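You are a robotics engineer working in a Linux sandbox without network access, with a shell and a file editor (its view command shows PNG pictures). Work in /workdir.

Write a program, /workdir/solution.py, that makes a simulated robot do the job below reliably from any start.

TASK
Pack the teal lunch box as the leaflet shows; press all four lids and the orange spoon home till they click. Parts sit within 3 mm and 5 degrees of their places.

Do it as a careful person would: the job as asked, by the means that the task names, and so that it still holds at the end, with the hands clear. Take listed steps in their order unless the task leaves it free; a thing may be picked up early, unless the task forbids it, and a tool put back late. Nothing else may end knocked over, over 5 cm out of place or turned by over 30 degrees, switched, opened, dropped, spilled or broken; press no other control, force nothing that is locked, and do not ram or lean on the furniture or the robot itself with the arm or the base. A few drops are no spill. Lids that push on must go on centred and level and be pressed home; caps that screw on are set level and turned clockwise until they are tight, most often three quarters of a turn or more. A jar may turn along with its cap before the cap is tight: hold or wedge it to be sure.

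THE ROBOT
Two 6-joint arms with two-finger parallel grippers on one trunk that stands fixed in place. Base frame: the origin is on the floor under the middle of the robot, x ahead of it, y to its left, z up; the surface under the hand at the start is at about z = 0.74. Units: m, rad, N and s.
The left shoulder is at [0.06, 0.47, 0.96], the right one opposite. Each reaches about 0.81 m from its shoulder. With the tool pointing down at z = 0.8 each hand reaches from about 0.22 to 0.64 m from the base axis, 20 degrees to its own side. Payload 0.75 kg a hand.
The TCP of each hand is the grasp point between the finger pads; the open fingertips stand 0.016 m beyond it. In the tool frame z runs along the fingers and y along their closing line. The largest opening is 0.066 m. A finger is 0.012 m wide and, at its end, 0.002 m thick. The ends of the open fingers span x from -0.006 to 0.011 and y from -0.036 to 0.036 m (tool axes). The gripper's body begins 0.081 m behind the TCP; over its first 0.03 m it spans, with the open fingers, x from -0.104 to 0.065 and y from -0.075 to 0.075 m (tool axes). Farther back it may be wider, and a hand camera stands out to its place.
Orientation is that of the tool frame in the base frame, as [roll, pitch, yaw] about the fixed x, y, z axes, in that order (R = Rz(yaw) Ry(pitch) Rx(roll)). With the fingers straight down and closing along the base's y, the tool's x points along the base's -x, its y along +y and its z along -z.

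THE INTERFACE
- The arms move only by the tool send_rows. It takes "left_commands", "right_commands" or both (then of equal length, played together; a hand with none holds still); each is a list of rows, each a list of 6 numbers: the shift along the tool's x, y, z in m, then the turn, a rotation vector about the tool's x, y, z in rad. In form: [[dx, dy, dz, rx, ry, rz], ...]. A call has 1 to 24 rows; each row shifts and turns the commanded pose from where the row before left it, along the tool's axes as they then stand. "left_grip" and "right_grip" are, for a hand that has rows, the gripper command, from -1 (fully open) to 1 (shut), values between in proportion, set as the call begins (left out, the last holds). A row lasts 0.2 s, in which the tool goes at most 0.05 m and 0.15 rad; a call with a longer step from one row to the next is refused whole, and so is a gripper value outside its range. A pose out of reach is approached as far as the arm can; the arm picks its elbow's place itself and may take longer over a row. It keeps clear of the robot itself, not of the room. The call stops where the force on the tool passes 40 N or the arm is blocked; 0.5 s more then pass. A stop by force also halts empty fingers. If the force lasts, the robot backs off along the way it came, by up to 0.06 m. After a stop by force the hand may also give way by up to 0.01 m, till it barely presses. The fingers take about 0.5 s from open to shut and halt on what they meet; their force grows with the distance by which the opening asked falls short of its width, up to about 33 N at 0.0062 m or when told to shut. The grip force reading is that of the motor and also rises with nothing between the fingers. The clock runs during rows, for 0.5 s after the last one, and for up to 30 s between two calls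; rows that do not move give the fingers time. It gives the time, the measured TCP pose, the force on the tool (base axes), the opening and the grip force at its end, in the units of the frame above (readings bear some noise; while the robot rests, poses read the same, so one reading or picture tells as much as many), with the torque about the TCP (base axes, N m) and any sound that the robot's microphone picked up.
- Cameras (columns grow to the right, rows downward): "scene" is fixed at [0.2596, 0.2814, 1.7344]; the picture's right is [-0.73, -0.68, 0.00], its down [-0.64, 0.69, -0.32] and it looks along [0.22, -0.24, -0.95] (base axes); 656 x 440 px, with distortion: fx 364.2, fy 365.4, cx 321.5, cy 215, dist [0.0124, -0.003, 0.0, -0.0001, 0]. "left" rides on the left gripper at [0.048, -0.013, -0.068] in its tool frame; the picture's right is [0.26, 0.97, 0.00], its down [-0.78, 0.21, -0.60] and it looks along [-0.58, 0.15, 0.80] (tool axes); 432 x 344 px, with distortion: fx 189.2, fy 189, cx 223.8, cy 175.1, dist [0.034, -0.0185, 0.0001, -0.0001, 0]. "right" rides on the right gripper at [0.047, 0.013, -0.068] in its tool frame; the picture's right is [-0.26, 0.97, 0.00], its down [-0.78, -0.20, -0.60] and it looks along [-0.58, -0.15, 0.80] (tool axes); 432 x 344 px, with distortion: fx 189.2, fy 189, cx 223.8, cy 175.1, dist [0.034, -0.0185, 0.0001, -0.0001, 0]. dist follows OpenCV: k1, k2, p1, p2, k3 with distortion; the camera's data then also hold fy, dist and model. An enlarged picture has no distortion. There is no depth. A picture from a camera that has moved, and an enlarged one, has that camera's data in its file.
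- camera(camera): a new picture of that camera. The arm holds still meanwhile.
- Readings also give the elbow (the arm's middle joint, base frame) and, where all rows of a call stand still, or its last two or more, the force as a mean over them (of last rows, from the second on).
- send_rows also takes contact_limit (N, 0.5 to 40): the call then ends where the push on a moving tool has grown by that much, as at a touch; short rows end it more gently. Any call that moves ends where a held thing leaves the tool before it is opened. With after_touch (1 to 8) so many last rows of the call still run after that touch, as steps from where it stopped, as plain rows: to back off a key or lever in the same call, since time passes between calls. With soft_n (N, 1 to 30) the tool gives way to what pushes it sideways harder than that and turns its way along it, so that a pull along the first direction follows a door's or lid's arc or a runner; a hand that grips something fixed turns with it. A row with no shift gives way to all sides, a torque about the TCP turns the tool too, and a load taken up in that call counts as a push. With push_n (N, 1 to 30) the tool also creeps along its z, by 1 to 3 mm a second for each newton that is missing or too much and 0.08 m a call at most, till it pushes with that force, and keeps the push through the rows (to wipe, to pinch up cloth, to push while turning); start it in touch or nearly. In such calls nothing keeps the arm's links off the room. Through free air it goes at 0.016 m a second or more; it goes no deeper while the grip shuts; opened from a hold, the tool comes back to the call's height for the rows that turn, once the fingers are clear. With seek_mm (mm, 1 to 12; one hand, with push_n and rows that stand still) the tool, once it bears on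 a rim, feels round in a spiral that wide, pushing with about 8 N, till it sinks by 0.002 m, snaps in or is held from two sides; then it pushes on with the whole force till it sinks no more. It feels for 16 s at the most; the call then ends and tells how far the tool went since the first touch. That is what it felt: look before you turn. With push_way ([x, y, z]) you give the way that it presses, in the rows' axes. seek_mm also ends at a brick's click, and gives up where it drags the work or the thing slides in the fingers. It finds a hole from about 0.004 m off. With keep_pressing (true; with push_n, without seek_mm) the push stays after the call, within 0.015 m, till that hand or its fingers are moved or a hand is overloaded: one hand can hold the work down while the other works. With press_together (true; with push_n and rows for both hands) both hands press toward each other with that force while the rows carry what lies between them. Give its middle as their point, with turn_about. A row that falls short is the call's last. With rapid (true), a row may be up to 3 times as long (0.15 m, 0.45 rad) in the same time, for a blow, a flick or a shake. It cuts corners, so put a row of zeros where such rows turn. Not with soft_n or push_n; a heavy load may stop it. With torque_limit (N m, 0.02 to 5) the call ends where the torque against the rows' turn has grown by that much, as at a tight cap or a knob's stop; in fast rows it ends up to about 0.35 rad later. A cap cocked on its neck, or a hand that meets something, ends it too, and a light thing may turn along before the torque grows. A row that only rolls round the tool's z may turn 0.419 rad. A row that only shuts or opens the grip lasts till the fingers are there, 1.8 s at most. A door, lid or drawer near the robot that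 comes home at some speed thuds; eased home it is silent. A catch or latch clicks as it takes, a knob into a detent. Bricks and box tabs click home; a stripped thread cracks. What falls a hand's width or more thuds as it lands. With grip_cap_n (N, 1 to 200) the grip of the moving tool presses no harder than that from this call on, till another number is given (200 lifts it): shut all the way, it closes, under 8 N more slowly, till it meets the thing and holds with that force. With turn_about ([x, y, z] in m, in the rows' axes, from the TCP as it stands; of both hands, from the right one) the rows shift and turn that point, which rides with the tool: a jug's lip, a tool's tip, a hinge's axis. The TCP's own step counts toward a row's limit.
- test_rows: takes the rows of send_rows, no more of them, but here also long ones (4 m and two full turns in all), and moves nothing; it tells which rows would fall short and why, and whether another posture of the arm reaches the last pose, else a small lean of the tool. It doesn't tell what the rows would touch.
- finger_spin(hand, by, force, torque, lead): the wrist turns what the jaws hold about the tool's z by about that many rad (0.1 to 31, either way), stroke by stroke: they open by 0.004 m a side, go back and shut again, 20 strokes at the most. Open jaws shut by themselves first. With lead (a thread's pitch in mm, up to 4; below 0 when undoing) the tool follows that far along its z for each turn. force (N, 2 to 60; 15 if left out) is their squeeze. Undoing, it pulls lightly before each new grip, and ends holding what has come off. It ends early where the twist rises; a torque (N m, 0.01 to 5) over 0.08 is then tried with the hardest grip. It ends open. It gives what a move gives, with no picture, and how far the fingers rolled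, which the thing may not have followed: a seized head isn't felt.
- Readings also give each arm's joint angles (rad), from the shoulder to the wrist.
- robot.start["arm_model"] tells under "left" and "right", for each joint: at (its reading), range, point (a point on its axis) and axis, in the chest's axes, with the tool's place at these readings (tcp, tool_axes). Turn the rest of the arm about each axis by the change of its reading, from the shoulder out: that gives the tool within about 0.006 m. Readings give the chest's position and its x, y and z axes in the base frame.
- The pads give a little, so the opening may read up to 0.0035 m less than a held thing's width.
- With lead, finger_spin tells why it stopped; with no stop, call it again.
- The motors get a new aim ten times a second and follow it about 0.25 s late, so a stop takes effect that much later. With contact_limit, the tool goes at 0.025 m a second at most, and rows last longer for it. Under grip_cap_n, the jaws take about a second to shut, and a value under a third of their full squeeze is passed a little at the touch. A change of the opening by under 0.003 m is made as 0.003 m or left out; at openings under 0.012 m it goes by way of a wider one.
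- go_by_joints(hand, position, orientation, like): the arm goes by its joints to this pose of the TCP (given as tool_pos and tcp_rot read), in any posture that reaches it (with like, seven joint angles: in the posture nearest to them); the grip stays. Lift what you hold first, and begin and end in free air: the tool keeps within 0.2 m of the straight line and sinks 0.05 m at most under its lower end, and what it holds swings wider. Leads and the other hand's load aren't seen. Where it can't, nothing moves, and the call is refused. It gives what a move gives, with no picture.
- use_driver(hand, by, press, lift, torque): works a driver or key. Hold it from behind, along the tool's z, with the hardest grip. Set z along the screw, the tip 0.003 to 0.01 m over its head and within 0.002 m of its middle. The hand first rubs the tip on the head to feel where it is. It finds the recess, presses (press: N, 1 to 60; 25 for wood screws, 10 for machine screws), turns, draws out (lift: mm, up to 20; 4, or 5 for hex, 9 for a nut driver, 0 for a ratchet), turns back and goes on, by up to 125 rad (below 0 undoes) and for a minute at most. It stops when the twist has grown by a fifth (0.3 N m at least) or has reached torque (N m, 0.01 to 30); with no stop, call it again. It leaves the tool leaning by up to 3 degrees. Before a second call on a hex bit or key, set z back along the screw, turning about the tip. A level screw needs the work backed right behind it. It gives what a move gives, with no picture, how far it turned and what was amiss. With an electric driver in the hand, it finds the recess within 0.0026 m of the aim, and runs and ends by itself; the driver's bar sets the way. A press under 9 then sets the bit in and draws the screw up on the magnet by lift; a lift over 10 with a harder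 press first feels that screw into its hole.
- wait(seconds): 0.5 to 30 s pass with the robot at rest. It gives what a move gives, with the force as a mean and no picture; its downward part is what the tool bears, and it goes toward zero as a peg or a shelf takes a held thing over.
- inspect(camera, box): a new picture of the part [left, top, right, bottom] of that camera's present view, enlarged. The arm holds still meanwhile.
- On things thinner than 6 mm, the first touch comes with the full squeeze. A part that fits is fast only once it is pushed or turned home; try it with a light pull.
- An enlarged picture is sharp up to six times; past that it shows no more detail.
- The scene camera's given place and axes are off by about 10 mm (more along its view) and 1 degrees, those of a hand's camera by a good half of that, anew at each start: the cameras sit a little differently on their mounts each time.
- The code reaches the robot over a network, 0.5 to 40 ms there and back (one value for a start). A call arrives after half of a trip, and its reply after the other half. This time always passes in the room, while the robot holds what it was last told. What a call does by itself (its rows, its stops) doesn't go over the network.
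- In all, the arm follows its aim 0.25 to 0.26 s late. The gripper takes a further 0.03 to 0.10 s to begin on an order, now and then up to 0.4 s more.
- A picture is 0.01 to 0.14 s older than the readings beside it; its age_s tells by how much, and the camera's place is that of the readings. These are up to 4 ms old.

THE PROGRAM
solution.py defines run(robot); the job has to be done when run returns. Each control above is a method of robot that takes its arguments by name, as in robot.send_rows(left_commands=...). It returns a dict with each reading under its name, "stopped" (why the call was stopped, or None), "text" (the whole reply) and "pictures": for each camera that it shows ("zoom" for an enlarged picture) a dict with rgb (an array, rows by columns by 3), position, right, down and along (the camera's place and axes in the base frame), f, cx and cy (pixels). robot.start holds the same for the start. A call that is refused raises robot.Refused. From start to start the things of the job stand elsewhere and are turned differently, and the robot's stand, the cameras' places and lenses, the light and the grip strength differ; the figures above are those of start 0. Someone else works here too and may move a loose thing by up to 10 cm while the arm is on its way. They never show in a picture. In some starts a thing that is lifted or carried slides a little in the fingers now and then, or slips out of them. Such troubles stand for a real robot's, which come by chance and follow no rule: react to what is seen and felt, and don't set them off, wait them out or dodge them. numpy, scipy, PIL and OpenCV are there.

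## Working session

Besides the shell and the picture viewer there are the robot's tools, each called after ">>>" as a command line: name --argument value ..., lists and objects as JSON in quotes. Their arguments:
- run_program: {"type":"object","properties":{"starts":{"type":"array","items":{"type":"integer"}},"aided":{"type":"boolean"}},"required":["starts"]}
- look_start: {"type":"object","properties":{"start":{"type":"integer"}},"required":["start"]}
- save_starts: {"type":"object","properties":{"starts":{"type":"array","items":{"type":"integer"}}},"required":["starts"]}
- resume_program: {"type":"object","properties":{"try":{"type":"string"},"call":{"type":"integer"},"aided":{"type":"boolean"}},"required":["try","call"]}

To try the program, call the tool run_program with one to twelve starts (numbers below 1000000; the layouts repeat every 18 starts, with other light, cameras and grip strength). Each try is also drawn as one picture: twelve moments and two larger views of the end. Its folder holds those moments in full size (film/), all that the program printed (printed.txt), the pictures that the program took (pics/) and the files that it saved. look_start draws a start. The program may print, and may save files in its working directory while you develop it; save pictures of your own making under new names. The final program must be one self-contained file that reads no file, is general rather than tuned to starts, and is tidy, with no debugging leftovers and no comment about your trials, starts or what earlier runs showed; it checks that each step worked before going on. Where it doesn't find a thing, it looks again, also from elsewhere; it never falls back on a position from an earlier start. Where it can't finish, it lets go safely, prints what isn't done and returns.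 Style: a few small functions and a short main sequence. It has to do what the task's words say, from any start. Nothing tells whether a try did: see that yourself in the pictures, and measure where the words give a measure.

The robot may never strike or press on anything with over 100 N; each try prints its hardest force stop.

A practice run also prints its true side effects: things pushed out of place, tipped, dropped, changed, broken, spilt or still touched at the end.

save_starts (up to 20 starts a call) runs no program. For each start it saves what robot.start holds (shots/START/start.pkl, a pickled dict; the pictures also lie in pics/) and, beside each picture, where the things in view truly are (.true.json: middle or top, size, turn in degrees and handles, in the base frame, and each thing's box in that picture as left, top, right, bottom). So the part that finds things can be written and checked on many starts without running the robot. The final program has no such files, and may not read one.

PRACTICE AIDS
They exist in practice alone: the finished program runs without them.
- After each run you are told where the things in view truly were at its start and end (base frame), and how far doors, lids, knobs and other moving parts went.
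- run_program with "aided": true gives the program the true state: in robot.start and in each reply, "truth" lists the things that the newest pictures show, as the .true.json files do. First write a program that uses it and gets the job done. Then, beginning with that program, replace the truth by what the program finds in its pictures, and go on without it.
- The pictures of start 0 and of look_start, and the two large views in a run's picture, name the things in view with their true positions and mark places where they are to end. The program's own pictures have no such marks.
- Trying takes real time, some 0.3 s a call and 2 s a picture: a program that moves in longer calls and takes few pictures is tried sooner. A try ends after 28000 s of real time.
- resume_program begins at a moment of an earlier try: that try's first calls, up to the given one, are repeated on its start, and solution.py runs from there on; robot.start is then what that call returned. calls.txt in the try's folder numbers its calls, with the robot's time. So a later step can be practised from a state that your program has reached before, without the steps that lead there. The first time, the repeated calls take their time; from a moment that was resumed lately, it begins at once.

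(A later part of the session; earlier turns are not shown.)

```bash
cd /workdir && cat src/70_work.py
```

```text
# ---------------------------------------------------------------- moving and looking

VIEWS = ((0.55, 65, 0), (0.42, 72, 25), (0.42, 55, -25), (0.45, 85, 0))  # distance, elevation and bearing


def above(bench, hand, tool, margin, gap):
    """That tool pose over the given one in which hand and load stay gap above all that is within margin of them."""
    depth = Relief(bench.standing(), tool[:3, 3], margin).depth(tool, hand.hull())
    return raised(tool, max(depth + gap, 0))


def travel(bench, hand, goal):
    """Goes to goal over the top of all things."""
    tops = [apply(thing.pose, thing.points)[:, 2].max() for thing in bench.standing() if thing.radius < 0.3]
    ceiling, hull = max(tops + [TABLE + 0.06]) + 0.032, hand.hull()
    start, end = (raised(tool, max(ceiling - apply(tool, hull)[:, 2].min(), 0)) for tool in (hand.tool.pose, goal))
    hand.go(start, end, goal, speed=FAST)


def snap(eyes, *things):
    """Pictures by these eyes; one that is far from the things takes a close-up of them."""
    points = np.vstack([apply(thing.pose, thing.points) for thing in things])
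    return {eye: eye.picture(points if norm(points.mean(0) - eye.tool.pose[:3, 3]) > 0.2 else None) for eye in eyes}


def watch(bench, hand):
    """Takes an empty hand aside, to where its camera has the box in view."""
    goal = hand.view(bench.box.pose[:3, 3] + (0, 0, 0.12), 0.39, 29)
    if not hand.load and norm(offset(hand.tool.pose, goal)[:3]) > 0.04:
        travel(bench, hand, goal)
        if bench.box.found:
            bench.adjust(snap([hand], bench.box), bench.box)


def viewpoints(bench, middle, overhead):
    """Gives one eye after another that has middle in view: the overhead one on demand, then the nearer empty hand from several sides."""
    for hand in bench.hands:
        watch(bench, hand)
    if overhead:
        yield bench.overhead
    hand = min(bench.hands, key=lambda hand: norm(hand.shoulder - middle) + (hand.load is not None))
    hand.grip(WIDE_OPEN)
    for view in VIEWS:
        travel(bench, hand, hand.view(middle, *view))
        yield hand


def identify(bench, thing, pictures, middle, reach, likely, least):
    """Looks for a thing in one picture: first in the likely places, then anywhere within reach of middle."""
    picture, = pictures.values()
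    likely = [place for place in likely if len(bench.vacant(thing, place[None, :3, 3]))]
    if not bench.choose(thing, pictures, likely, STANDING, 0.4):
        bench.choose(thing, pictures, bench.candidates(thing, picture, middle, reach), ROUGH + thing.askew, least)
    if thing.found and thing.radius > 0.1:
        bench.adjust(pictures, loose={thing: STANDING if likely else ROUGH})


def seek(bench, things, middle, reach, holders=()):
    """Looks for things around middle from one viewpoint after another. Holders gives likely places, by a thing's name.

    Those that show clearly claim their places first.
    """
    size = min(thing.radius for thing in things)
    for eye in viewpoints(bench, middle, overhead=size > 0.13):
        pictures = {eye: eye.picture(middle + grid((1, 1, 0), 1) * (reach + size / 2))}
        for thing, match in bench.adjust(pictures).items():
            thing.found &= not (thing in things and match.count > 20 and match.share < 0.4)
        for least, thing in product((0.75, 0.55), things):
            if not thing.found:
                identify(bench, thing, pictures, middle, reach, dict(holders).get(thing.name, ()), least)
        if all(thing.found for thing in things):
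            return True
    return False


def find_again(bench, thing):
    """Looks for a thing that is not where the map has it: nearby first, then farther around."""
    thing.attach(None)
    thing.found, middle, yaw = False, thing.pose[:3, 3] * (1, 1, 0) + (0, 0, TABLE), yaw_of(thing.pose)
    if not any(seek(bench, [thing], middle, reach) for reach in (0.13, 0.3)):
        raise Trouble(f"the {thing.name} is not to be found")
    if (thing.ends > 1 or thing in bench.trays) and np.cos(yaw_of(thing.pose) - yaw) < 0:
        thing.local = thing.local @ at(yaw=180)
    if thing not in [bench.box] + bench.trays:
        inside = (np.abs(inv(bench.box.pose) @ thing.pose)[:2, 3] < (0.11, 0.075)).all()
        thing.attach(bench.box if inside else min(bench.trays, key=lambda tray: norm((tray.pose - thing.pose)[:3, 3])))


def take_stock(bench):
    """Looks from above whether all things are where the map has them, and finds those that aren't."""
    for hand in bench.hands:
        watch(bench, hand)
    for base in [bench.box] + bench.trays:
        pictures = snap([bench.overhead], base)
        matches = bench.adjust(pictures, base) if base.found else {}
        if total(matches, bench.family(base)).share < 0.35:
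            find_again(bench, base)
            pictures = snap([bench.overhead], base)
            matches = bench.adjust(pictures, base)
        for thing in bench.family(base)[1:]:
            if thing in matches and matches[thing].count > 25 and matches[thing].share < 0.25 and base in bench.trays:
                place = bench.nudged(thing, pictures[bench.overhead], thing.local)
                thing.found = bench.choose(thing, pictures, [place], STANDING, 0.4) > 0
    for thing in bench.kit:
        if not thing.found:
            find_again(bench, thing)


def require(bench, matches, thing, least):
    """Counts a thing as lost unless it and what it carries have shown in the pictures."""
    if max(matches[thing].share, total(matches, bench.family(thing)).share) < least:
        thing.found = False
        raise Trouble(f"the {thing.name} is not where it was")


# ---------------------------------------------------------------- handling things

FIRM = 36  # N, the hardest push for a part that clicks


def take(bench, hand, thing, grip, grips, squeeze=200):
    """Grips a thing, after two looks from close by."""
    watch(bench, bench.other(hand))
    hand.grip(WIDE_OPEN)
    travel(bench, hand, above(bench, hand, thing.pose @ grip, 25 * MM, 25 * MM))
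    for first in (True, False):
        pictures = snap([hand], thing)
        require(bench, bench.adjust(pictures, thing), thing, 0.4)
        if thing.ends > 1 and bench.choose(thing, pictures, [thing.local, thing.local @ at(yaw=180)], PACKED, lead=10) > 1:
            raise Trouble(f"the {thing.name} lies the other way round")
        gate = above(bench, hand, raised(thing.pose @ grip, 10 * MM), 7 * MM, 6 * MM)
        if first or hand.miss(gate, TIP) > 2 * MM:
            hand.approach(raised(gate, 12 * MM), gate, thing.pose @ grip, TIP, 2 * MM)
    hand.grip(grips.loose if bench.box in thing.chain()[1:] else grips.wide)
    if not hand.lower(TIP, thing.pose @ grip) or hand.miss(thing.pose @ grip, TIP) > 4 * MM:
        raise Trouble(f"the fingers did not get down to the {thing.name}")
    hand.grip(0, squeeze)
    if not hand.holds(grips.width):
        thing.found = False
        raise Trouble(f"the fingers did not close on the {thing.name} as they should")


def let_go(bench, hand, grips):
    """Opens the fingers a little, and draws them up along their pads till they are clear."""
    held = hand.width
    for more in (4 * MM, 7 * MM):
        if hand.width < held + 2.5 * MM:
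            hand.grip(max(grips.loose, held + more))
    hand.load, across = None, hand.tool.pose[:3, 1]
    hand.shift(pose(14 * MM * ((0, 0, 1) - across[2] * across)) @ hand.tool.pose, TIP)
    hand.go(above(bench, hand, hand.tool.pose, 10 * MM, 20 * MM))


def stand_box(bench, jobs):
    """Slides the box by its wall to where both hands reach their places in it, unless it stands there."""
    box, slide = bench.box, choose_stand(bench, jobs)
    if slide:
        hand, grip, grips, stand = slide
        try:
            take(bench, hand, box, grip, grips)
            box.attach(hand.tool)
            goal = stand @ inv(box.local)
            hand.go(goal)
            hand.go(pose((goal - hand.tool.pose)[:3, 3]) @ goal)  # the box's drag holds the soft arm back
        finally:
            box.local, box.parent = flat(*box.pose[:2, 3], TABLE, yaw_of(box.pose)), None
            hand.relax()
            let_go(bench, hand, grips)
        find_again(bench, box)


def fetch(bench, job):
    """Takes a thing and lifts it clear."""
    hand, thing = job.hand, job.thing
    grip, hold = choose_grip(bench, job)
    take(bench, hand, thing, grip, job.grips, job.squeeze)
    job.done = False
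    leans = job.rocks and thing.parent in bench.trays and clearing(bench, thing, 2.5 * MM).any()
    away = clearing(bench, thing, 10 * MM) if leans else np.zeros(3)
    if thing.parent in bench.trays:
        job.origin = thing.parent, inv(thing.parent.pose) @ pose(away) @ thing.pose
    miss = apply(inv(hand.tool.pose) @ thing.pose @ grip, TIP) - TIP
    square, tray = thing.pose @ hold @ pose(-miss * (1, 0, 1)), thing.parent
    thing.local, thing.parent, hand.load = pose(miss * (1, 0, 1)) @ inv(hold), hand.tool, thing
    if abs(grip[2, 1] - hold[2, 1]) > 0.05 and tray in bench.trays:
        hand.go(square, speed=SLOW)  # what is taken askew jams in its holder; at full stretch the tray comes along a little
        tray.local = pose((apply(hand.tool.pose, TIP) - apply(square, TIP)) * (1, 1, 0)) @ tray.local
    hand.go(raised(hand.tool.pose, 25 * MM), speed=SLOW)
    if away.any():
        raise BadHold(f"the {thing.name} lay against something, and has to be laid flat first")


def check_load(bench, job):
    """Sees how the held thing lies in the fingers and to its host. A host that it covers is taken as it was last seen."""
    hand, thing, base = job.hand, job.thing, job.host.chain()[-1]
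    if not hand.holds(job.grips.width):
        raise Trouble(f"the {thing.name} has slipped out")
    pictures = snap([*bench.hands] + [bench.overhead] * job.covers, base, thing)
    fixed = [base, bench.other(hand), bench.overhead] * job.covers
    matches = bench.adjust(pictures, base, fixed=fixed)
    if matches[thing].share < 0.7 and bench.has_slid(hand, pictures):
        bench.adjust(pictures, base, fixed=fixed)
        raise Trouble(f"the {thing.name} has slid in the fingers")
    if not job.covers or job.misfit()[1] > 18 * MM:
        require(bench, matches, base, 0.25)


def aim(bench, job, tool, step, onward, play):
    """Brings the held thing to a step from its seat, and looks whether it is there."""
    hand = job.hand
    for _ in range(3):
        spot = apply(job.thing.local, job.thing.middle)
        hand.approach(above(bench, hand, raised(tool(step), 12 * MM), 4 * MM, 8 * MM), tool(step), tool(onward), spot, play)
        check_load(bench, job)
        if hand.miss(tool(step), spot) < 1.4 * play:
            break


def insert(bench, job):
    """Brings the held thing to its first gate, and lowers it through the others. Tells whether it has got to its seat."""
    hand, thing, (way_round, rise) = job.hand, job.thing, choose_seat(bench, job)
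    far_end = at(yaw=180 * (thing.ends > 1 and job.place[:3, 0] @ (job.place[:3, 3] - hand.shoulder) < 0))
    end = pose((0, 0, rise + (1.5 if job.soft else -1.5) * MM))
    steps = [far_end @ step @ far_end for step in job.gates] + [end]  # the far end first, so that no joint has to turn back

    def tool(step):
        return job.place @ step @ way_round @ inv(thing.local)

    clear = raised(steps[0], (above(bench, hand, tool(steps[0]), 6 * MM, 6 * MM) - tool(steps[0]))[2, 3])
    onward = steps[2] if len(steps) > 2 else raised(end, 4 * MM)
    aim(bench, job, tool, clear, clear if job.soft else onward, 2.5 * MM)
    for _ in range(3 if job.soft else 1):
        aim(bench, job, tool, steps[0], onward, job.play)
        spot, way, free = apply(thing.local, thing.middle), [tool(step) for step in steps[1:]], True
        if job.sway:
            hand.lower(spot, *way[:-3])
            hand.wriggle(spot, way[-3], job.sway * job.place[:3, 1])
        if way:
            free = hand.lower(spot, *way[-2 * (job.sway > 0):])
            check_load(bench, job)
        aside, height, tilt = job.misfit()
        if aside < 1.2 * MM or not free:
            break
    most = (job.drop if job.soft and free else rise) + job.stroke + 4.5 * MM
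    return aside < (2.3 * MM + job.leeway if job.soft else job.slack) and height < most and (tilt < 1.1 * DEG or not job.covers)


def deliver(bench, job):
    """Puts the held thing on its seat, and lets go."""
    hand, thing, job.clicks = job.hand, job.thing, bench.robot.clicks
    watch(bench, bench.other(hand))
    if job.covers:
        require(bench, bench.adjust(snap([bench.other(hand), bench.overhead], job.host), job.host), job.host, 0.4)
    hover = job.place @ (job.gates or [at()])[0] @ choose_seat(bench, job)[0] @ inv(thing.local)
    travel(bench, hand, above(bench, hand, hover, 25 * MM, 32 * MM))
    check_load(bench, job)
    if not insert(bench, job) and not job.clicked():
        raise Trouble(f"the {thing.name} did not go down on to its seat")
    if job.held_home:
        hand.press(FIRM, apply(thing.local, thing.middle))
        if not job.clicked():
            raise Trouble(f"the {thing.name} did not click")
    elif not job.soft:
        hand.relax()
    thing.attach(job.host)
    job.settle(job.stroke * (not job.clicked()))
    let_go(bench, hand, job.grips)


def check_seat(bench, job):
    """Looks where a thing has come to lie; from straight above too, if nothing guides it."""
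    thing, base = job.thing, job.host.chain()[-1]
    job.hand.grip(WIDE_OPEN)
    matches = bench.adjust(snap(bench.hands, base), base, {thing: RELEASED})
    if job.clicked():
        thing.local, job.done = job.seat @ at(yaw=yaw_of(inv(job.seat) @ thing.local) / DEG * (thing.period < np.pi)), True
        return
    require(bench, matches, thing, 0.3)
    if job.soft and job.seated(8 * MM):
        job.settle()
        travel(bench, job.hand, job.hand.view(apply(thing.pose, thing.middle), 0.2, 88))
        bench.adjust(snap([job.hand], base), base, {thing: STANDING})
        job.error = job.misfit()[0]
    if not job.seated(job.slack):
        raise Trouble(f"the {thing.name} does not sit right")
    if not job.stroke:
        job.settle()
        job.done = True


def tamp(bench, job):
    """Presses a thing home with the shut fingertips."""
    hand, thing = job.hand, job.thing
    top = apply(thing.pose, (*apply(job.grips.tools[0, 0], TIP)[:2], thing.points[:, 2].max()))
    goal = pose(top - apply(hand.tool.pose, TIP)) @ hand.tool.pose
    hand.grip(0)
    hand.approach(raised(goal, 22 * MM), raised(goal, 10 * MM), goal, TIP, 1.5 * MM)
    hand.lower(TIP, goal)
    hand.press(FIRM, TIP)
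    hand.go(above(bench, hand, hand.tool.pose, 10 * MM, 20 * MM))


def put_back(bench, job):
    """Sets the held thing down where it came from."""
    host, seat = job.origin
    deliver(bench, replace(job, host=host, seat=seat, gates=(at(z=22),), slack=4.5 * MM, sway=0, stroke=0, held_home=False, covers=False))


def carry_back(bench, job):
    """Takes the held thing to above where it came from."""
    hand, (host, seat) = job.hand, job.origin
    travel(bench, hand, raised(pose((host.pose @ seat - job.thing.pose)[:3, 3]) @ hand.tool.pose, 0.07))


def recover(bench, job):
    """After a mishap: frees the hand from what it touches, and finds what has been lost."""
    hand, thing = job.hand, job.thing
    slipped = hand.load and not hand.holds(job.grips.width)
    if slipped:
        thing.attach(None)
        hand.load, thing.found = None, False
    if hand.load:
        tilt = min(job.misfit()[2], 8 * DEG) * (job.sway > 0)  # what is wedged askew comes free when its low end is raised
        level = raised(about(thing.pose[:3, 3], job.place[:3, :3] @ thing.pose[:3, :3].T if tilt else np.eye(3)), tilt * thing.radius)
        hand.go(level @ hand.tool.pose, speed=SLOW)
        hand.go(above(bench, hand, raised(hand.tool.pose, 10 * MM), 6 * MM, 10 * MM))
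    else:
        hand.grip(max(hand.width + 3 * MM, job.grips.loose))
        hand.go(above(bench, hand, raised(hand.tool.pose, 30 * MM), 10 * MM, 20 * MM))
    if slipped and job.misfit()[0] < 10 * MM:
        hand.grip(WIDE_OPEN)
        thing.attach(job.host)
        bench.choose(thing, snap(bench.hands, job.host), [raised(job.seat, job.stroke)], RELEASED, 0.65)
    lost = not all(other.found for other in bench.kit)
    if hand.load and (lost or job.covers):
        carry_back(bench, job)
    if lost:
        take_stock(bench)


def attempt(bench, job, rest, anew):
    """Tries once to get a part on to its seat. If it is still held, it is first set down and taken anew on demand."""
    if job.hand.load and anew:
        with suppress(BadHold):
            put_back(bench, job)
    if not job.hand.load and (anew or not job.seated(job.slack)):
        stand_box(bench, [job] + rest)
        fetch(bench, job)
    if job.hand.load:
        deliver(bench, job)
    check_seat(bench, job)
    for _ in range(2):
        if not job.done:
            tamp(bench, job)
            check_seat(bench, job)
    if not job.done:
        raise BadHold(f"the {job.thing.name} does not click")


def pack(bench, job, rest):
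    """Gets one part on to its seat, in as many attempts as it takes. The rest are the jobs still to come."""
    mishap = None
    for number in range(12):
        try:
            if mishap:
                recover(bench, job)
            attempt(bench, job, rest, anew=isinstance(mishap, BadHold) or number % 4 == 3)
            return
        except Trouble as trouble:
            print(f"{job.thing.name}: {trouble}")
            mishap, job.leeway = trouble, 0.2 * MM * number * job.soft
    raise Trouble(f"the {job.thing.name} could not be packed")
```

```bash
cd /workdir && cat src/80_jobs.py src/90_main.py
```

```text
# ---------------------------------------------------------------- the leaflet

def list_jobs(bench):
    """The parts in the leaflet's order, with their places in the box. Its y leads to the side with the three rings."""
    box, lid, left, right = bench.box, bench.lid, bench.left, bench.right
    rolls = ((0, 0), (5, 1), (-5, 1), (10, 4), (-10, 4), (16, 9), (-16, 9))

    def along(z, *spots):
        return [(x, 0, z, yaw, cost) for x, cost in spots for yaw in (0, 180)]

    def divider(name, shape, seat, spots, gates, **symmetry):
        grips = Grips(3, along(30, *spots), (0, 12, 24, 35, 43, 51), rolls)
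        return Job(bench.add(name, shape, thin=True, **symmetry), right, box, seat, grips, gates, play=0.8 * MM, drop=15 * MM, sway=2.2 * MM)

    jobs = [divider("long divider", divider_shape(221, (3, 9, 35, 41)), at(0, 12.5, 4.3), ((-20, 0), (-55, 0.8), (65, 1)),
                    (at(-2.2, 0, 61, tilt=2), at(-1.8, 0, 56, tilt=2), at(1.2, 0, 49, tilt=2), at(0.8, 0, 39, tilt=2), at(z=29)), ends=2)]
    jobs += [divider("short divider", divider_shape(86), at(x, -32.5, 4.3, 90), ((0, 0), (16, 0.5), (-16, 0.5), (30, 1.5), (-30, 1.5)),
                     (at(2, 0, 56), at(2, 0, 50), at(-1, 0, 49), at(z=36), at(z=27)), period=180) for x in (6, 38)]
    pots = {colour: bench.add(f"{colour} {filling} pot", pot_shape(colour), 15)
            for colour, filling in (("green", "guacamole"), ("red", "salsa"), ("yellow", "queso"))}
    jobs += [Job(pot, left, box, at(x, 45, 4.3), Grips(48.5, [(0, 0, 25, 0, 0)]), (at(z=12),), drop=4 * MM)
             for pot, x in zip(pots.values(), (-70, 0, 70))]
    jobs += [Job(bench.add(f"{colour} pot lid", pot_lid_shape(colour), 15), left, pot, at(z=32), Grips(57, [(0, 0, 2.5, 0, 0)]),
                 (at(z=24),), play=0.8 * MM, stroke=4 * MM) for colour, pot in pots.items()]
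    roll = Grips(36, [(x, 0, 18, 0, abs(x) / 3) for x in (0, -12, 12)])
    jobs += [Job(bench.add("foil burrito", burrito_shape(), 180), left, box, at(-53.2, y, 4.3), roll,
                 (), play=0.7 * MM, slack=7 * MM, drop=40 * MM, squeeze=5, soft=True, rocks=True) for y in (-54.3, -10.8)]
    jobs += [Job(bench.add("blue ice pack", ice_shape(), 180), left, box, at(22, -32.5, 4.3, 90), Grips(20, [(0, 0, 37, 0, 0)]),
                 (at(z=50),), slack=2.3 * MM, drop=10 * MM, soft=True),
             Job(bench.add("mandarin", mandarin_shape(), 15), left, box, at(75.2, -32.5, 4.3), Grips(50, [(0, 0, 14, 0, 0)]),
                 (at(z=56),), slack=2.3 * MM, drop=10 * MM, squeeze=5, soft=True)]
    return jobs + [Job(lid, right, box, at(z=52), Grips(16, along(12, (0, 0), (15, 1), (-15, 1)), rolls=rolls[:3]),
                       (at(z=9),), play=0.6 * MM, stroke=1 * MM, held_home=True, covers=True),
                   Job(bench.add("orange spoon", spoon_shape()), right, lid, at(21.2, -50, 9),
                       Grips(12, along(3, (-20, 0), (-10, 0.5), (-30, 0.5)), rolls=rolls[:3]), (at(z=13),), play=0.7 * MM, slack=2.2 * MM, stroke=9 * MM, held_home=True)]


def survey(bench, jobs):
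    """Finds the box, the board and the tray, and the parts on these."""
    for hand in bench.hands:
        stops = viewpoints(bench, bench.box.pose[:3, 3] - (0, 0.1 * hand.sign, 0), overhead=True)
        if not (hand.find_mount() or any(hand.find_mount() for _ in stops)):
            raise Trouble(f"the {hand.side} camera does not see its fingers")
    if not any(seek(bench, [bench.box], bench.box.pose[:3, 3], reach) for reach in (0.16, 0.3)):
        raise Trouble("the box is not to be found")
    for hand, name, width, colour in ((bench.left, "board", 228, "wood"), (bench.right, "tray", 268, "dark")):
        tray, parts = bench.add(name, tray_shape(width, colour), 180), [job.thing for job in jobs if job.hand is hand]
        if not any(seek(bench, [tray], bench.box.pose[:3, 3] - (0.04, 0.28 * hand.sign, 0), reach) for reach in (0.12, 0.2)):
            raise Trouble(f"the {name} is not to be found")
        tray.local = max((tray.local @ turned for turned in tray.symmetries), key=lambda place: place[0, 1])
        bench.trays.append(tray)
        surroundings = bench.add("surroundings", surroundings_shape(width, -hand.sign))
        surroundings.parent, surroundings.found = tray, True
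        holders = {"long divider": [tray.pose @ at(0, 85, 4, yaw) for yaw in (0, 180)],
                   "short divider": [tray.pose @ at(x, 142, 4) for x in (60, -60)]}
        if not any(seek(bench, parts, tray.pose[:3, 3], reach, holders) for reach in (0.18, 0.3)):
            raise Trouble("not found: " + ", ".join(part.name for part in parts if not part.found))
        for one, twin in combinations(parts, 2):
            if one.name == twin.name:
                one.local, twin.local = sorted((one.local, twin.local), key=lambda place: norm(place[:3, 3] - hand.shoulder))
        for part in parts:
            part.attach(tray)
    for hand in bench.hands:
        bench.adjust(snap([hand], bench.box))


# ---------------------------------------------------------------- the whole job

def give_up(bench, job):
    """Sets down what is still held: on the place that it came from if that can be done, or else gently beside it."""
    hand = job.hand
    with suppress(Trouble):
        recover(bench, job)
        if hand.load:
            put_back(bench, job)
    if hand.load:
        carry_back(bench, job)
        clearance = -Relief(bench.standing(), hand.tool.pose[:3, 3], 0).depth(hand.tool.pose, hand.hull())
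        hand.lower(TIP, raised(hand.tool.pose, -clearance))
        let_go(bench, hand, job.grips)


def run(robot):
    bench = Bench(robot)
    jobs = list_jobs(bench)
    try:
        survey(bench, jobs)
        for number, job in enumerate(jobs):
            pack(bench, job, jobs[number + 1:])
    except Trouble as trouble:
        print(f"Giving up: {trouble}.")
    for job in jobs:
        if job.hand.load is job.thing:
            with suppress(Trouble):
                give_up(bench, job)
    for hand in bench.hands:
        with suppress(Trouble):
            watch(bench, hand)
    undone = [job.thing.name for job in jobs if not job.done or job.error > 3 * MM]
    print("Not done: " + ", ".join(undone) if undone else "The lunch box is packed and closed.")
```

```bash
cd /workdir && cat src/50_bench.py src/60_plan.py
```

```text
# ---------------------------------------------------------------- the map

PACKED, STANDING = spread(1, 1, 0, 0, 0, 0.5), spread(2.5, 2.5, 0, 0, 0, 1)
ASTRAY, ROUGH = spread(4, 4, 0, 0, 0, 3), spread(8, 8, 0, 0, 0, 5)
FIXED = np.zeros(6)
HELD, RELEASED = spread(1.5, 0.7, 1.5, 1, 2, 1), spread(2, 2, 2, 2, 2, 3)


class Relief:
    """How high the bodies, each widened by margin, stand around a spot."""

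    CELL, SIZE = 0.5 * MM, 1500

    def __init__(self, bodies, middle, margin):
        self.corner, self.heights = middle[:2] - self.CELL * self.SIZE / 2, np.full((self.SIZE, self.SIZE), TABLE, np.float32)
        slices = []
        for points in (apply(body.pose, piece.points) for body in bodies for piece in body.pieces if piece.planes is not None):
            slices += [points[points[:, 2] > level - 0.6 * MM] for level in np.unique(points[:, 2].round(3))]
        for points in sorted(slices, key=lambda points: points[:, 2].min()):
            hull = cv2.convexHull(self.cells(points))
            cv2.fillConvexPoly(self.heights, hull, float(points[:, 2].min()))
            cv2.polylines(self.heights, [hull], True, float(points[:, 2].min()), max(1, round(2 * margin / self.CELL)))

    def cells(self, points):
        return np.round((points[..., :2] - self.corner) / self.CELL).astype(np.int32)

    def at(self, points):
        cells = self.cells(points).clip(0, self.SIZE - 1)
        return self.heights[cells[..., 1], cells[..., 0]]

    def depth(self, poses, points):
        """For each pose, how far it would have to rise for all its points to be free."""
        world = apply_each(poses, points)
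        return (self.at(world) - world[..., 2]).max(-1)


class Bench:
    """The two hands, and the map of the things that they have found."""

    def __init__(self, robot):
        self.robot = Link(robot)
        self.hands = self.left, self.right = Hand(self.robot, "left"), Hand(self.robot, "right")
        self.overhead = Overhead(self.robot)
        self.kit, self.trays = [], []
        self.box, self.lid = self.add("teal lunch box", box_shape(), ends=2), self.add("lunch box lid", box_lid_shape(), ends=2)
        self.box.local = flat(0.45, 0.03, TABLE)  # where the search for it begins

    def add(self, *details, **more):
        self.kit.append(Body(*details, **more))
        return self.kit[-1]

    def other(self, hand):
        return self.left if hand is self.right else self.right

    def things(self):
        return [thing for thing in self.kit if all(frame.found for frame in thing.chain())]

    def family(self, thing):
        """A thing and all that it carries."""
        return [other for other in self.kit if thing in other.chain()]

    def standing(self, but=None):
        """The things that no hand holds, without one of them and what it carries."""
        return [thing for thing in self.things() if not {but, self.left.tool, self.right.tool} & set(thing.chain())]

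    def scene(self):
        return self.things() + [part for hand in self.hands for part in hand.parts + [hand.forearm]]

    def align(self, eye, pictures, marks):
        """Shifts a tool's pose to where its picture of the marks, and the others' pictures of its load, roughly fit."""
        own = pictures[eye]
        sights = [(own, trace(own, marks, self.scene()), -1)]
        sights += [(other, trace(other, [eye.load], self.scene()), 1) for other in pictures.values() if eye.load and other is not own]
        depths = [own.project(apply(line.body.pose, line.points))[1] for _, lines, _ in sights for line in lines]
        if depths:
            depth, (shift, tilt) = np.median(np.concatenate(depths)), 2.4 * eye.spread()[[0, 3]]
            across, step = np.hypot(shift, tilt * depth), 3 * depth / own.f
            shifts = grid((across, across, shift), (step, step, 0.02 * depth)) @ eye.camera.pose[:3, :3].T
            eye.tool.local = pose(best_shifts(sights, shifts, 3, across / 2.4)[0][0]) @ eye.tool.local

    def nudged(self, thing, picture, place):
        """A place for a standing thing, shifted by up to a finger's width to where the thing roughly fits a picture."""
        before, thing.local = thing.local, place
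        lines = trace(picture, self.family(thing), self.scene())
        if lines:
            step = max(1.5 * picture.project(thing.pose[:3, 3])[1] / picture.f, 0.8 * MM)
            shift = best_shifts([(picture, lines, 1)], grid((12 * MM, 12 * MM, 0), step), 2.5, 7 * MM)[0][0]
            place = place @ inv(thing.pose) @ pose(shift) @ thing.pose
        thing.local = before
        return place

    def adjust(self, pictures, focus=None, loose=(), fixed=()):
        """Fits the map and the cameras to pictures, given by eye. The loose things come with the doubt in their poses."""
        things, eyes = self.things(), sorted((eye for eye in pictures if eye not in fixed), key=lambda eye: eye.load is not None)
        marks = [thing for thing in self.standing() if not focus or focus.chain()[-1] in thing.chain()]
        loose = {**{eye.load: HELD for eye in eyes if eye.load}, **({focus: ASTRAY + focus.askew} if focus else {}), **dict(loose)}
        guess = Guess({**{thing: PACKED if thing.parent else STANDING for thing in things}, **loose,
                       **{thing: FIXED for thing in things if thing in fixed}, **{eye.tool: eye.spread() for eye in eyes}})
        bodies, results = things + [finger for eye in eyes if eye.load for finger in eye.fingers], []
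        for twist in (0, 1.3, -1.3):
            guess.undo()
            for eye in eyes:
                eye.tool.local = moved(eye.tool.local, twist * eye.spread() * np.r_[0, 0, 0, eye.tool.pose[:3, 2]])
                self.align(eye, pictures, marks)
                if focus and focus not in fixed and eye is eyes[0] and twist >= 0:
                    focus.local = self.nudged(focus, pictures[eye], focus.local)
            matches = fit(pictures.values(), bodies, self.scene(), guess, ((24, 3), (10, 2), (5, 1), (2, 0)))
            whole = total(matches, {*marks, *loose})
            results.append((total(matches, things).merit - 1.5 * surprise(guess.offsets()), whole, matches, guess.present()))
            if whole.share > 0.8:
                break
        _, whole, matches, poses = max(results, key=lambda result: result[0])
        if whole.all_hits < 12 or whole.share < 0.38:
            guess.undo()
            return {thing: Match() for thing in things}
        guess.restore(poses)
        for thing, before in zip(things, guess.poses):
            match = total(matches, self.family(thing))
            if match.share < (0.25 if thing in loose else 0.6 + 3 / (match.count + 1)):
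                thing.local = before
        for eye in eyes:
            eye.trust(np.clip(2.4 - 3.3 * whole.share, 0, 0.6))
        return matches

    def vacant(self, thing, spots):
        """Those of the spots where nothing else stands, nor a twin close by, at the height of what is there."""
        others = self.standing(but=thing)
        spots = np.c_[spots[:, :2], Relief(others, spots.mean(0), 5 * MM).at(spots)]
        for twin in [other for other in others if other.name == thing.name]:
            spots = spots[norm(spots - twin.pose[:3, 3], axis=1) > 25 * MM]
        return spots[spots[:, 2] < TABLE + 6 * MM]

    def candidates(self, thing, picture, middle, reach):
        """The few poses, upright and within reach of middle, in which a thing's outline lies best on a picture."""
        step = max(2.5 * MM, 2.2 * picture.project(middle)[1] / picture.f)
        spots = self.vacant(thing, middle[:2] + grid((reach, reach), step))
        spots, family = spots[picture.contains(picture.project(spots)[0])], self.family(thing)
        trials, chosen, before = [], [], thing.local
        for yaw in np.arange(0, thing.period / thing.ends, 1.5 * step / thing.radius) if len(spots) else ():
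            thing.local = flat(*middle, yaw)
            lines = trace(picture, [body for body in family if body is thing or body.radius > 0.1], family, spacing=3, crop=False)
            shifts, scores = best_shifts([(picture, lines, 1)], spots - middle, 2.5)
            trials += [(score, flat(*(middle + shift), yaw)) for shift, score in zip(shifts[:60], scores)]
        for score, thing.local in sorted(trials, key=lambda trial: -trial[0])[:600]:
            if score > 0.2 and len(chosen) < 12 and all(norm((thing.local - other)[:3, 3]) > 12 * MM for _, other in chosen):
                chosen.append((score + 0.15 * tint(picture, thing), thing.local))
        thing.local, chosen = before, sorted(chosen, key=lambda trial: -trial[0])[:4]
        return [place @ at(yaw=180 * end) for _, place in chosen for end in range(thing.ends)]

    def choose(self, thing, pictures, places, doubt=ROUGH, least=0.55, lead=0):
        """Puts a thing into the map at that one of the places where it fits pictures best; the first has a lead.

        Gives the number of that place, from 1, or 0 if the thing has less than the least share of hits there.
        """
        results, family, before = [], self.family(thing), (thing.local, thing.found)
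        thing.found = True
        for number, thing.local in enumerate(places, 1):
            guess = Guess({thing: doubt, **{eye.tool: eye.spread() for eye in pictures}})
            match = total(fit(pictures.values(), family, self.scene(), guess), family)
            colour = np.mean([tint(picture, thing) for picture in pictures.values()])
            results.append((match.merit + 6 * colour + lead * (number == 1), match.share + 0.1 * colour, number, guess.present()))
            guess.undo()
        _, share, number, poses = max(results, key=lambda result: result[0], default=(0, 0, 0, ()))
        if share < least:
            thing.local, thing.found = before
            return 0
        guess.restore(poses)
        return number

    def has_slid(self, hand, pictures):
        """Tells whether a load has slid or swung between the fingers, and if so follows it in the map."""
        thing, before, axes, trials = hand.load, hand.load.local, hand.tool.pose[:3, :3], []
        shifts = grid((21 * MM, 0, 21 * MM), 1.5 * MM) @ axes.T
        for swing in range(-24, 25, 6):
            thing.local = about(TIP, about_y(swing * DEG)) @ before
            sights = [(picture, trace(picture, [thing], self.scene()), 1) for picture in pictures.values()]
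            best, scores = best_shifts(sights, shifts, 2.5, 20 * MM)
            trials.append((scores[0] - abs(swing) / 400, pose(best[0] @ axes) @ thing.local))
        thing.local, trials = before, sorted(trials, key=lambda trial: -trial[0])
        return self.choose(thing, pictures, [before] + [place for _, place in trials[:3]], HELD, 0.4, lead=22) > 1


# ---------------------------------------------------------------- choosing grips, and a stand for the box

UNFIT = 40  # a plan that costs this much can't be carried out


class Grips:
    """Ways to hold a thing: tool poses in its frame, by spot and lean and then by roll. Each spot is x, y, z, yaw and a cost.

    A thing ends square to the pads, whatever the roll with which it was taken.
    """

    def __init__(self, width, spots, leans=(0, -10, 12, 24, 35), rolls=((0, 0),)):
        tools, costs = [], []
        for (x, y, z, yaw, cost), lean, (roll, extra) in product(spots, leans, rolls):
            rotation = about_z(yaw * DEG) @ about_x(roll * DEG) @ about_y(np.pi - lean * DEG)
            tools.append(pose(np.array([x, y, z + 4.8 * np.sin(abs(lean) * DEG)]) * MM - rotation @ TIP, rotation))
            costs.append(cost + extra + (lean / 28) ** 2 + 0.5 * (lean < 0))
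        self.tools, self.costs = np.reshape(tools, (-1, len(rolls), 4, 4)), np.reshape(costs, (-1, len(rolls)))
        self.held = self.tools[:, :1]
        self.width, self.wide, self.loose = width * MM, min(max(width + 11, 20) * MM, WIDE_OPEN), max(width + 3, 13) * MM


def around(tools, thing, place):
    """Those tool poses on a thing at this place, for each of its symmetries."""
    return place @ thing.symmetries @ tools[..., None, :, :]


@dataclass(eq=False)
class Job:
    """One part to pack. Its seat is a pose on its host; the gates are poses on the way in, from the seat."""
    thing: Body
    hand: Hand
    host: Body
    seat: np.ndarray
    grips: Grips
    gates: tuple
    play: float = 1.2 * MM  # how closely the first gate has to be met
    slack: float = 4.5 * MM  # how far beside its seat it may seem to be
    drop: float = 1 * MM  # from how high above its seat it may be let go
    sway: float = 0  # how far it is swayed on its way to the last gate but one, to find its slots
    squeeze: float = 200
    stroke: float = 0  # how far it has to be pressed till it clicks
    held_home: bool = False  # whether it is pressed home before it is let go
    soft: bool = False  # whether nothing guides it to its seat
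    covers: bool = False  # whether it hides its seat from the cameras
    rocks: bool = False  # whether it lies rolled aside where it leans on something
    origin: tuple = None  # what it was taken from, and its pose on that
    clicks: int = 0  # how many clicks had been heard when it was last brought to its seat
    error: float = 0  # how far beside its seat it was seen to lie
    leeway: float = 0  # what is added to the slack, after attempts that have failed
    done: bool = False

    @property
    def place(self):
        return self.host.pose @ self.seat

    def misfit(self):
        """How far the thing is from its place: sideways, upward and in its tilt."""
        thing, relative = self.thing, inv(self.place) @ self.thing.pose
        x, y, z = apply(relative, thing.middle) - thing.middle
        twist = abs(wrap(yaw_of(relative), thing.period)) * thing.radius * (thing.period > np.pi / 2)
        return np.hypot(np.hypot(x, y), 0.5 * twist), z, np.arccos(min(relative[2, 2], 1))

    def clicked(self):
        return self.stroke > 0 and self.hand.robot.clicks > self.clicks

    def seated(self, slack):
        aside, height, tilt = self.misfit()
        return aside < slack + self.leeway and height < self.stroke + 3.5 * MM and tilt < 6 * DEG

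    def settle(self, height=0):
        """Sets the thing upright in the map, so high above its seat."""
        thing = self.thing
        thing.local = flat(*apply(thing.local, thing.middle)[:2], self.seat[2, 3] + height, yaw_of(thing.local))


def crowding(bodies, tools, hull, drop):
    """What it costs that the gripper comes close to bodies, and how far above these tool poses it has to stay."""
    middle = tools[..., :3, 3].reshape(-1, 3).mean(0)
    rise, near = (Relief(bodies, middle, margin).depth(tools, hull).clip(0) for margin in (0.7 * MM, 3.5 * MM))
    return 2 * (rise / drop) ** 2 + UNFIT * (rise > drop) + np.minimum((near - rise) / (8 * MM), 2), rise


def clearing(bench, thing, margin):
    """The least shift after which nothing comes within margin of a lying thing; none if there is no such room."""
    shifts = np.array(sorted(grid((90 * MM, 90 * MM, 0), 4 * MM), key=norm))
    points = apply(raised(thing.pose, 1.5 * MM), thing.pieces[0].edges(8 * MM))
    heights = Relief(bench.standing(but=thing), thing.pose[:3, 3], margin).at(points + shifts[:, None])
    return shifts[(heights < points[:, 2]).all(1).argmax()]


def pick_costs(bench, job):
    tools, packed = around(job.grips.tools, job.thing, job.thing.pose), bench.box in job.thing.chain()
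    hull = job.hand.hull(job.grips.loose if packed else job.grips.wide)
    cost, rise = crowding(bench.standing(but=job.thing), tools, hull, job.drop if packed and not job.soft else 1.5 * MM)
    return cost + job.hand.strain(tools) + job.grips.costs[..., None], rise


def place_costs(bench, job, tools, leeway=0):
    return crowding(bench.standing(but=job.thing), tools, job.hand.hull(job.grips.loose - leeway), job.drop + leeway)


def choose_grip(bench, job):
    """The grip that serves best both to take a thing and to put it in, and how it then holds the thing."""
    grips, (taking, rises) = job.grips, pick_costs(bench, job)
    tools = around(grips.held, job.thing, job.place)
    totals = taking + (place_costs(bench, job, tools)[0] + job.hand.strain(tools)).min(2, keepdims=True)
    best = grip, roll, symmetry = np.unravel_index(totals.argmin(), totals.shape)
    if totals[best] >= UNFIT:
        job.thing.found = False
        raise Trouble("no grip reaches both the thing and its place")
    job.thing.local = job.thing.local @ job.thing.symmetries[symmetry]
    return raised(grips.tools[grip, roll], rises[best]), raised(grips.held[grip, 0], rises[best])


def choose_seat(bench, job):
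    """Which way round a held thing goes in best, and how far above its seat the fingers have to let go."""
    tools = around(inv(job.thing.local), job.thing, job.place)
    cost, rise = place_costs(bench, job, tools, (1 if job.soft else 3) * MM)
    cost = cost + np.minimum(job.hand.strain(tools), 3 * job.hand.strain(pose((-8 * MM, 0, 0)) @ tools))
    best = (cost - 0.3 * tools[:, :3, 0] @ job.hand.tool.pose[:3, 0]).argmin()
    if cost[best] >= UNFIT:
        raise BadHold("its place can't be reached as it is held")
    return job.thing.symmetries[best], rise[best]


def rehearse(bench, jobs):
    """Packs the box in thought. Gives for each job its tool poses in the box's frame, and their costs apart from the reach."""
    before, options = [(job.thing.local, job.thing.parent) for job in jobs], []
    for job in jobs:
        tools = around(job.grips.held, job.thing, job.place)
        costs = pick_costs(bench, job)[0].min((1, 2), keepdims=True) + place_costs(bench, job, tools)[0]
        options.append((inv(bench.box.pose) @ tools[costs < UNFIT], costs[costs < UNFIT]))
        job.thing.local, job.thing.parent = job.seat, job.host
    for job, (local, parent) in zip(jobs, before):
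        job.thing.local, job.thing.parent = local, parent
    return options


def free_stands(bench):
    """The poses to which the box can be slid in a straight way, its present one first."""
    box, relief = bench.box, Relief(bench.standing(but=bench.box), bench.box.pose[:3, 3], 5 * MM)
    steps = grid((0.22, 0.09, 90 * DEG), (0.012, 0.008, 6 * DEG))
    steps, rim = steps[steps[:, 0] < 0.03], Piece(block((-113, 113), (-78, 78), (2, 3))).edges(20 * MM)
    for share in (1, 0.8, 0.6, 0.4, 0.2):
        stands = np.tile(box.pose, (len(steps), 1, 1))
        stands[:, :2, 3] += share * steps[:, :2]
        stands[:, :3, :3] = Rotation.from_euler("z", share * steps[:, 2:]).as_matrix() @ box.pose[:3, :3]
        steps = steps[relief.depth(stands, rim * (0.93 + 0.07 * share, 0.93 + 0.07 * share, 1)) < 0]
    return np.array([moved(box.pose, np.array([x, y, 0, 0, 0, yaw])) for x, y, yaw in [(0, 0, 0), *steps]])


def choose_stand(bench, jobs):
    """A better stand for the box, with the hand and the grip to slide it there; None if it stands well enough."""
    box, stands = bench.box, free_stands(bench)
    totals, urgent = np.zeros(len(stands)), list(takewhile(lambda job: job.hand is jobs[0].hand, jobs))
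    for job, (tools, costs) in zip(jobs, rehearse(bench, jobs)):
        best = np.min([np.full(len(stands), UNFIT)] + [cost + job.hand.strain(stands @ tool) for tool, cost in zip(tools, costs)], 0)
        totals += best + 2 * UNFIT * (best == UNFIT) if job is jobs[0] else np.minimum(best, 20) * (1 if job in urgent else 0.35)
    grips, slides = HANDLE_GRIPS if bench.lid.parent is box else WALL_GRIPS, []
    tools, others = grips.tools[:, 0], [thing for thing in bench.standing() if thing is not box]
    costs = grips.costs[:, 0] + crowding(others, box.pose @ tools, bench.left.hull(grips.wide), 2 * MM)[0]
    for hand in bench.hands:
        ways = costs + hand.strain(box.pose @ tools) + hand.strain(stands[:, None] @ tools)
        effort = 2.5 + 0.5 * len(bench.family(box)) + ways.min(1) + np.abs([yaw_of(stand @ inv(box.pose)) for stand in stands])
        best = (totals + effort + 9 * UNFIT * (effort >= UNFIT)).argmin()
        if effort[best] < UNFIT:
            slides.append((totals[best] + effort[best], (hand, tools[ways[best].argmin()], grips, stands[best])))
    return min([(totals[0], None)] + slides, key=lambda entry: entry[0])[1]


WALL_GRIPS = Grips(3, [(x, y, 48, yaw, 0) for x in (-75, -35, 35, 75) for y in (-77.5, 77.5) for yaw in (0, 180)]
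                   + [(x, y, 48, yaw, 0) for x in (-112.5, 112.5) for y in (-40, 48) for yaw in (90, 270)])
HANDLE_GRIPS = Grips(16, [(0, 0, 64, yaw, 0) for yaw in (0, 180)])
```

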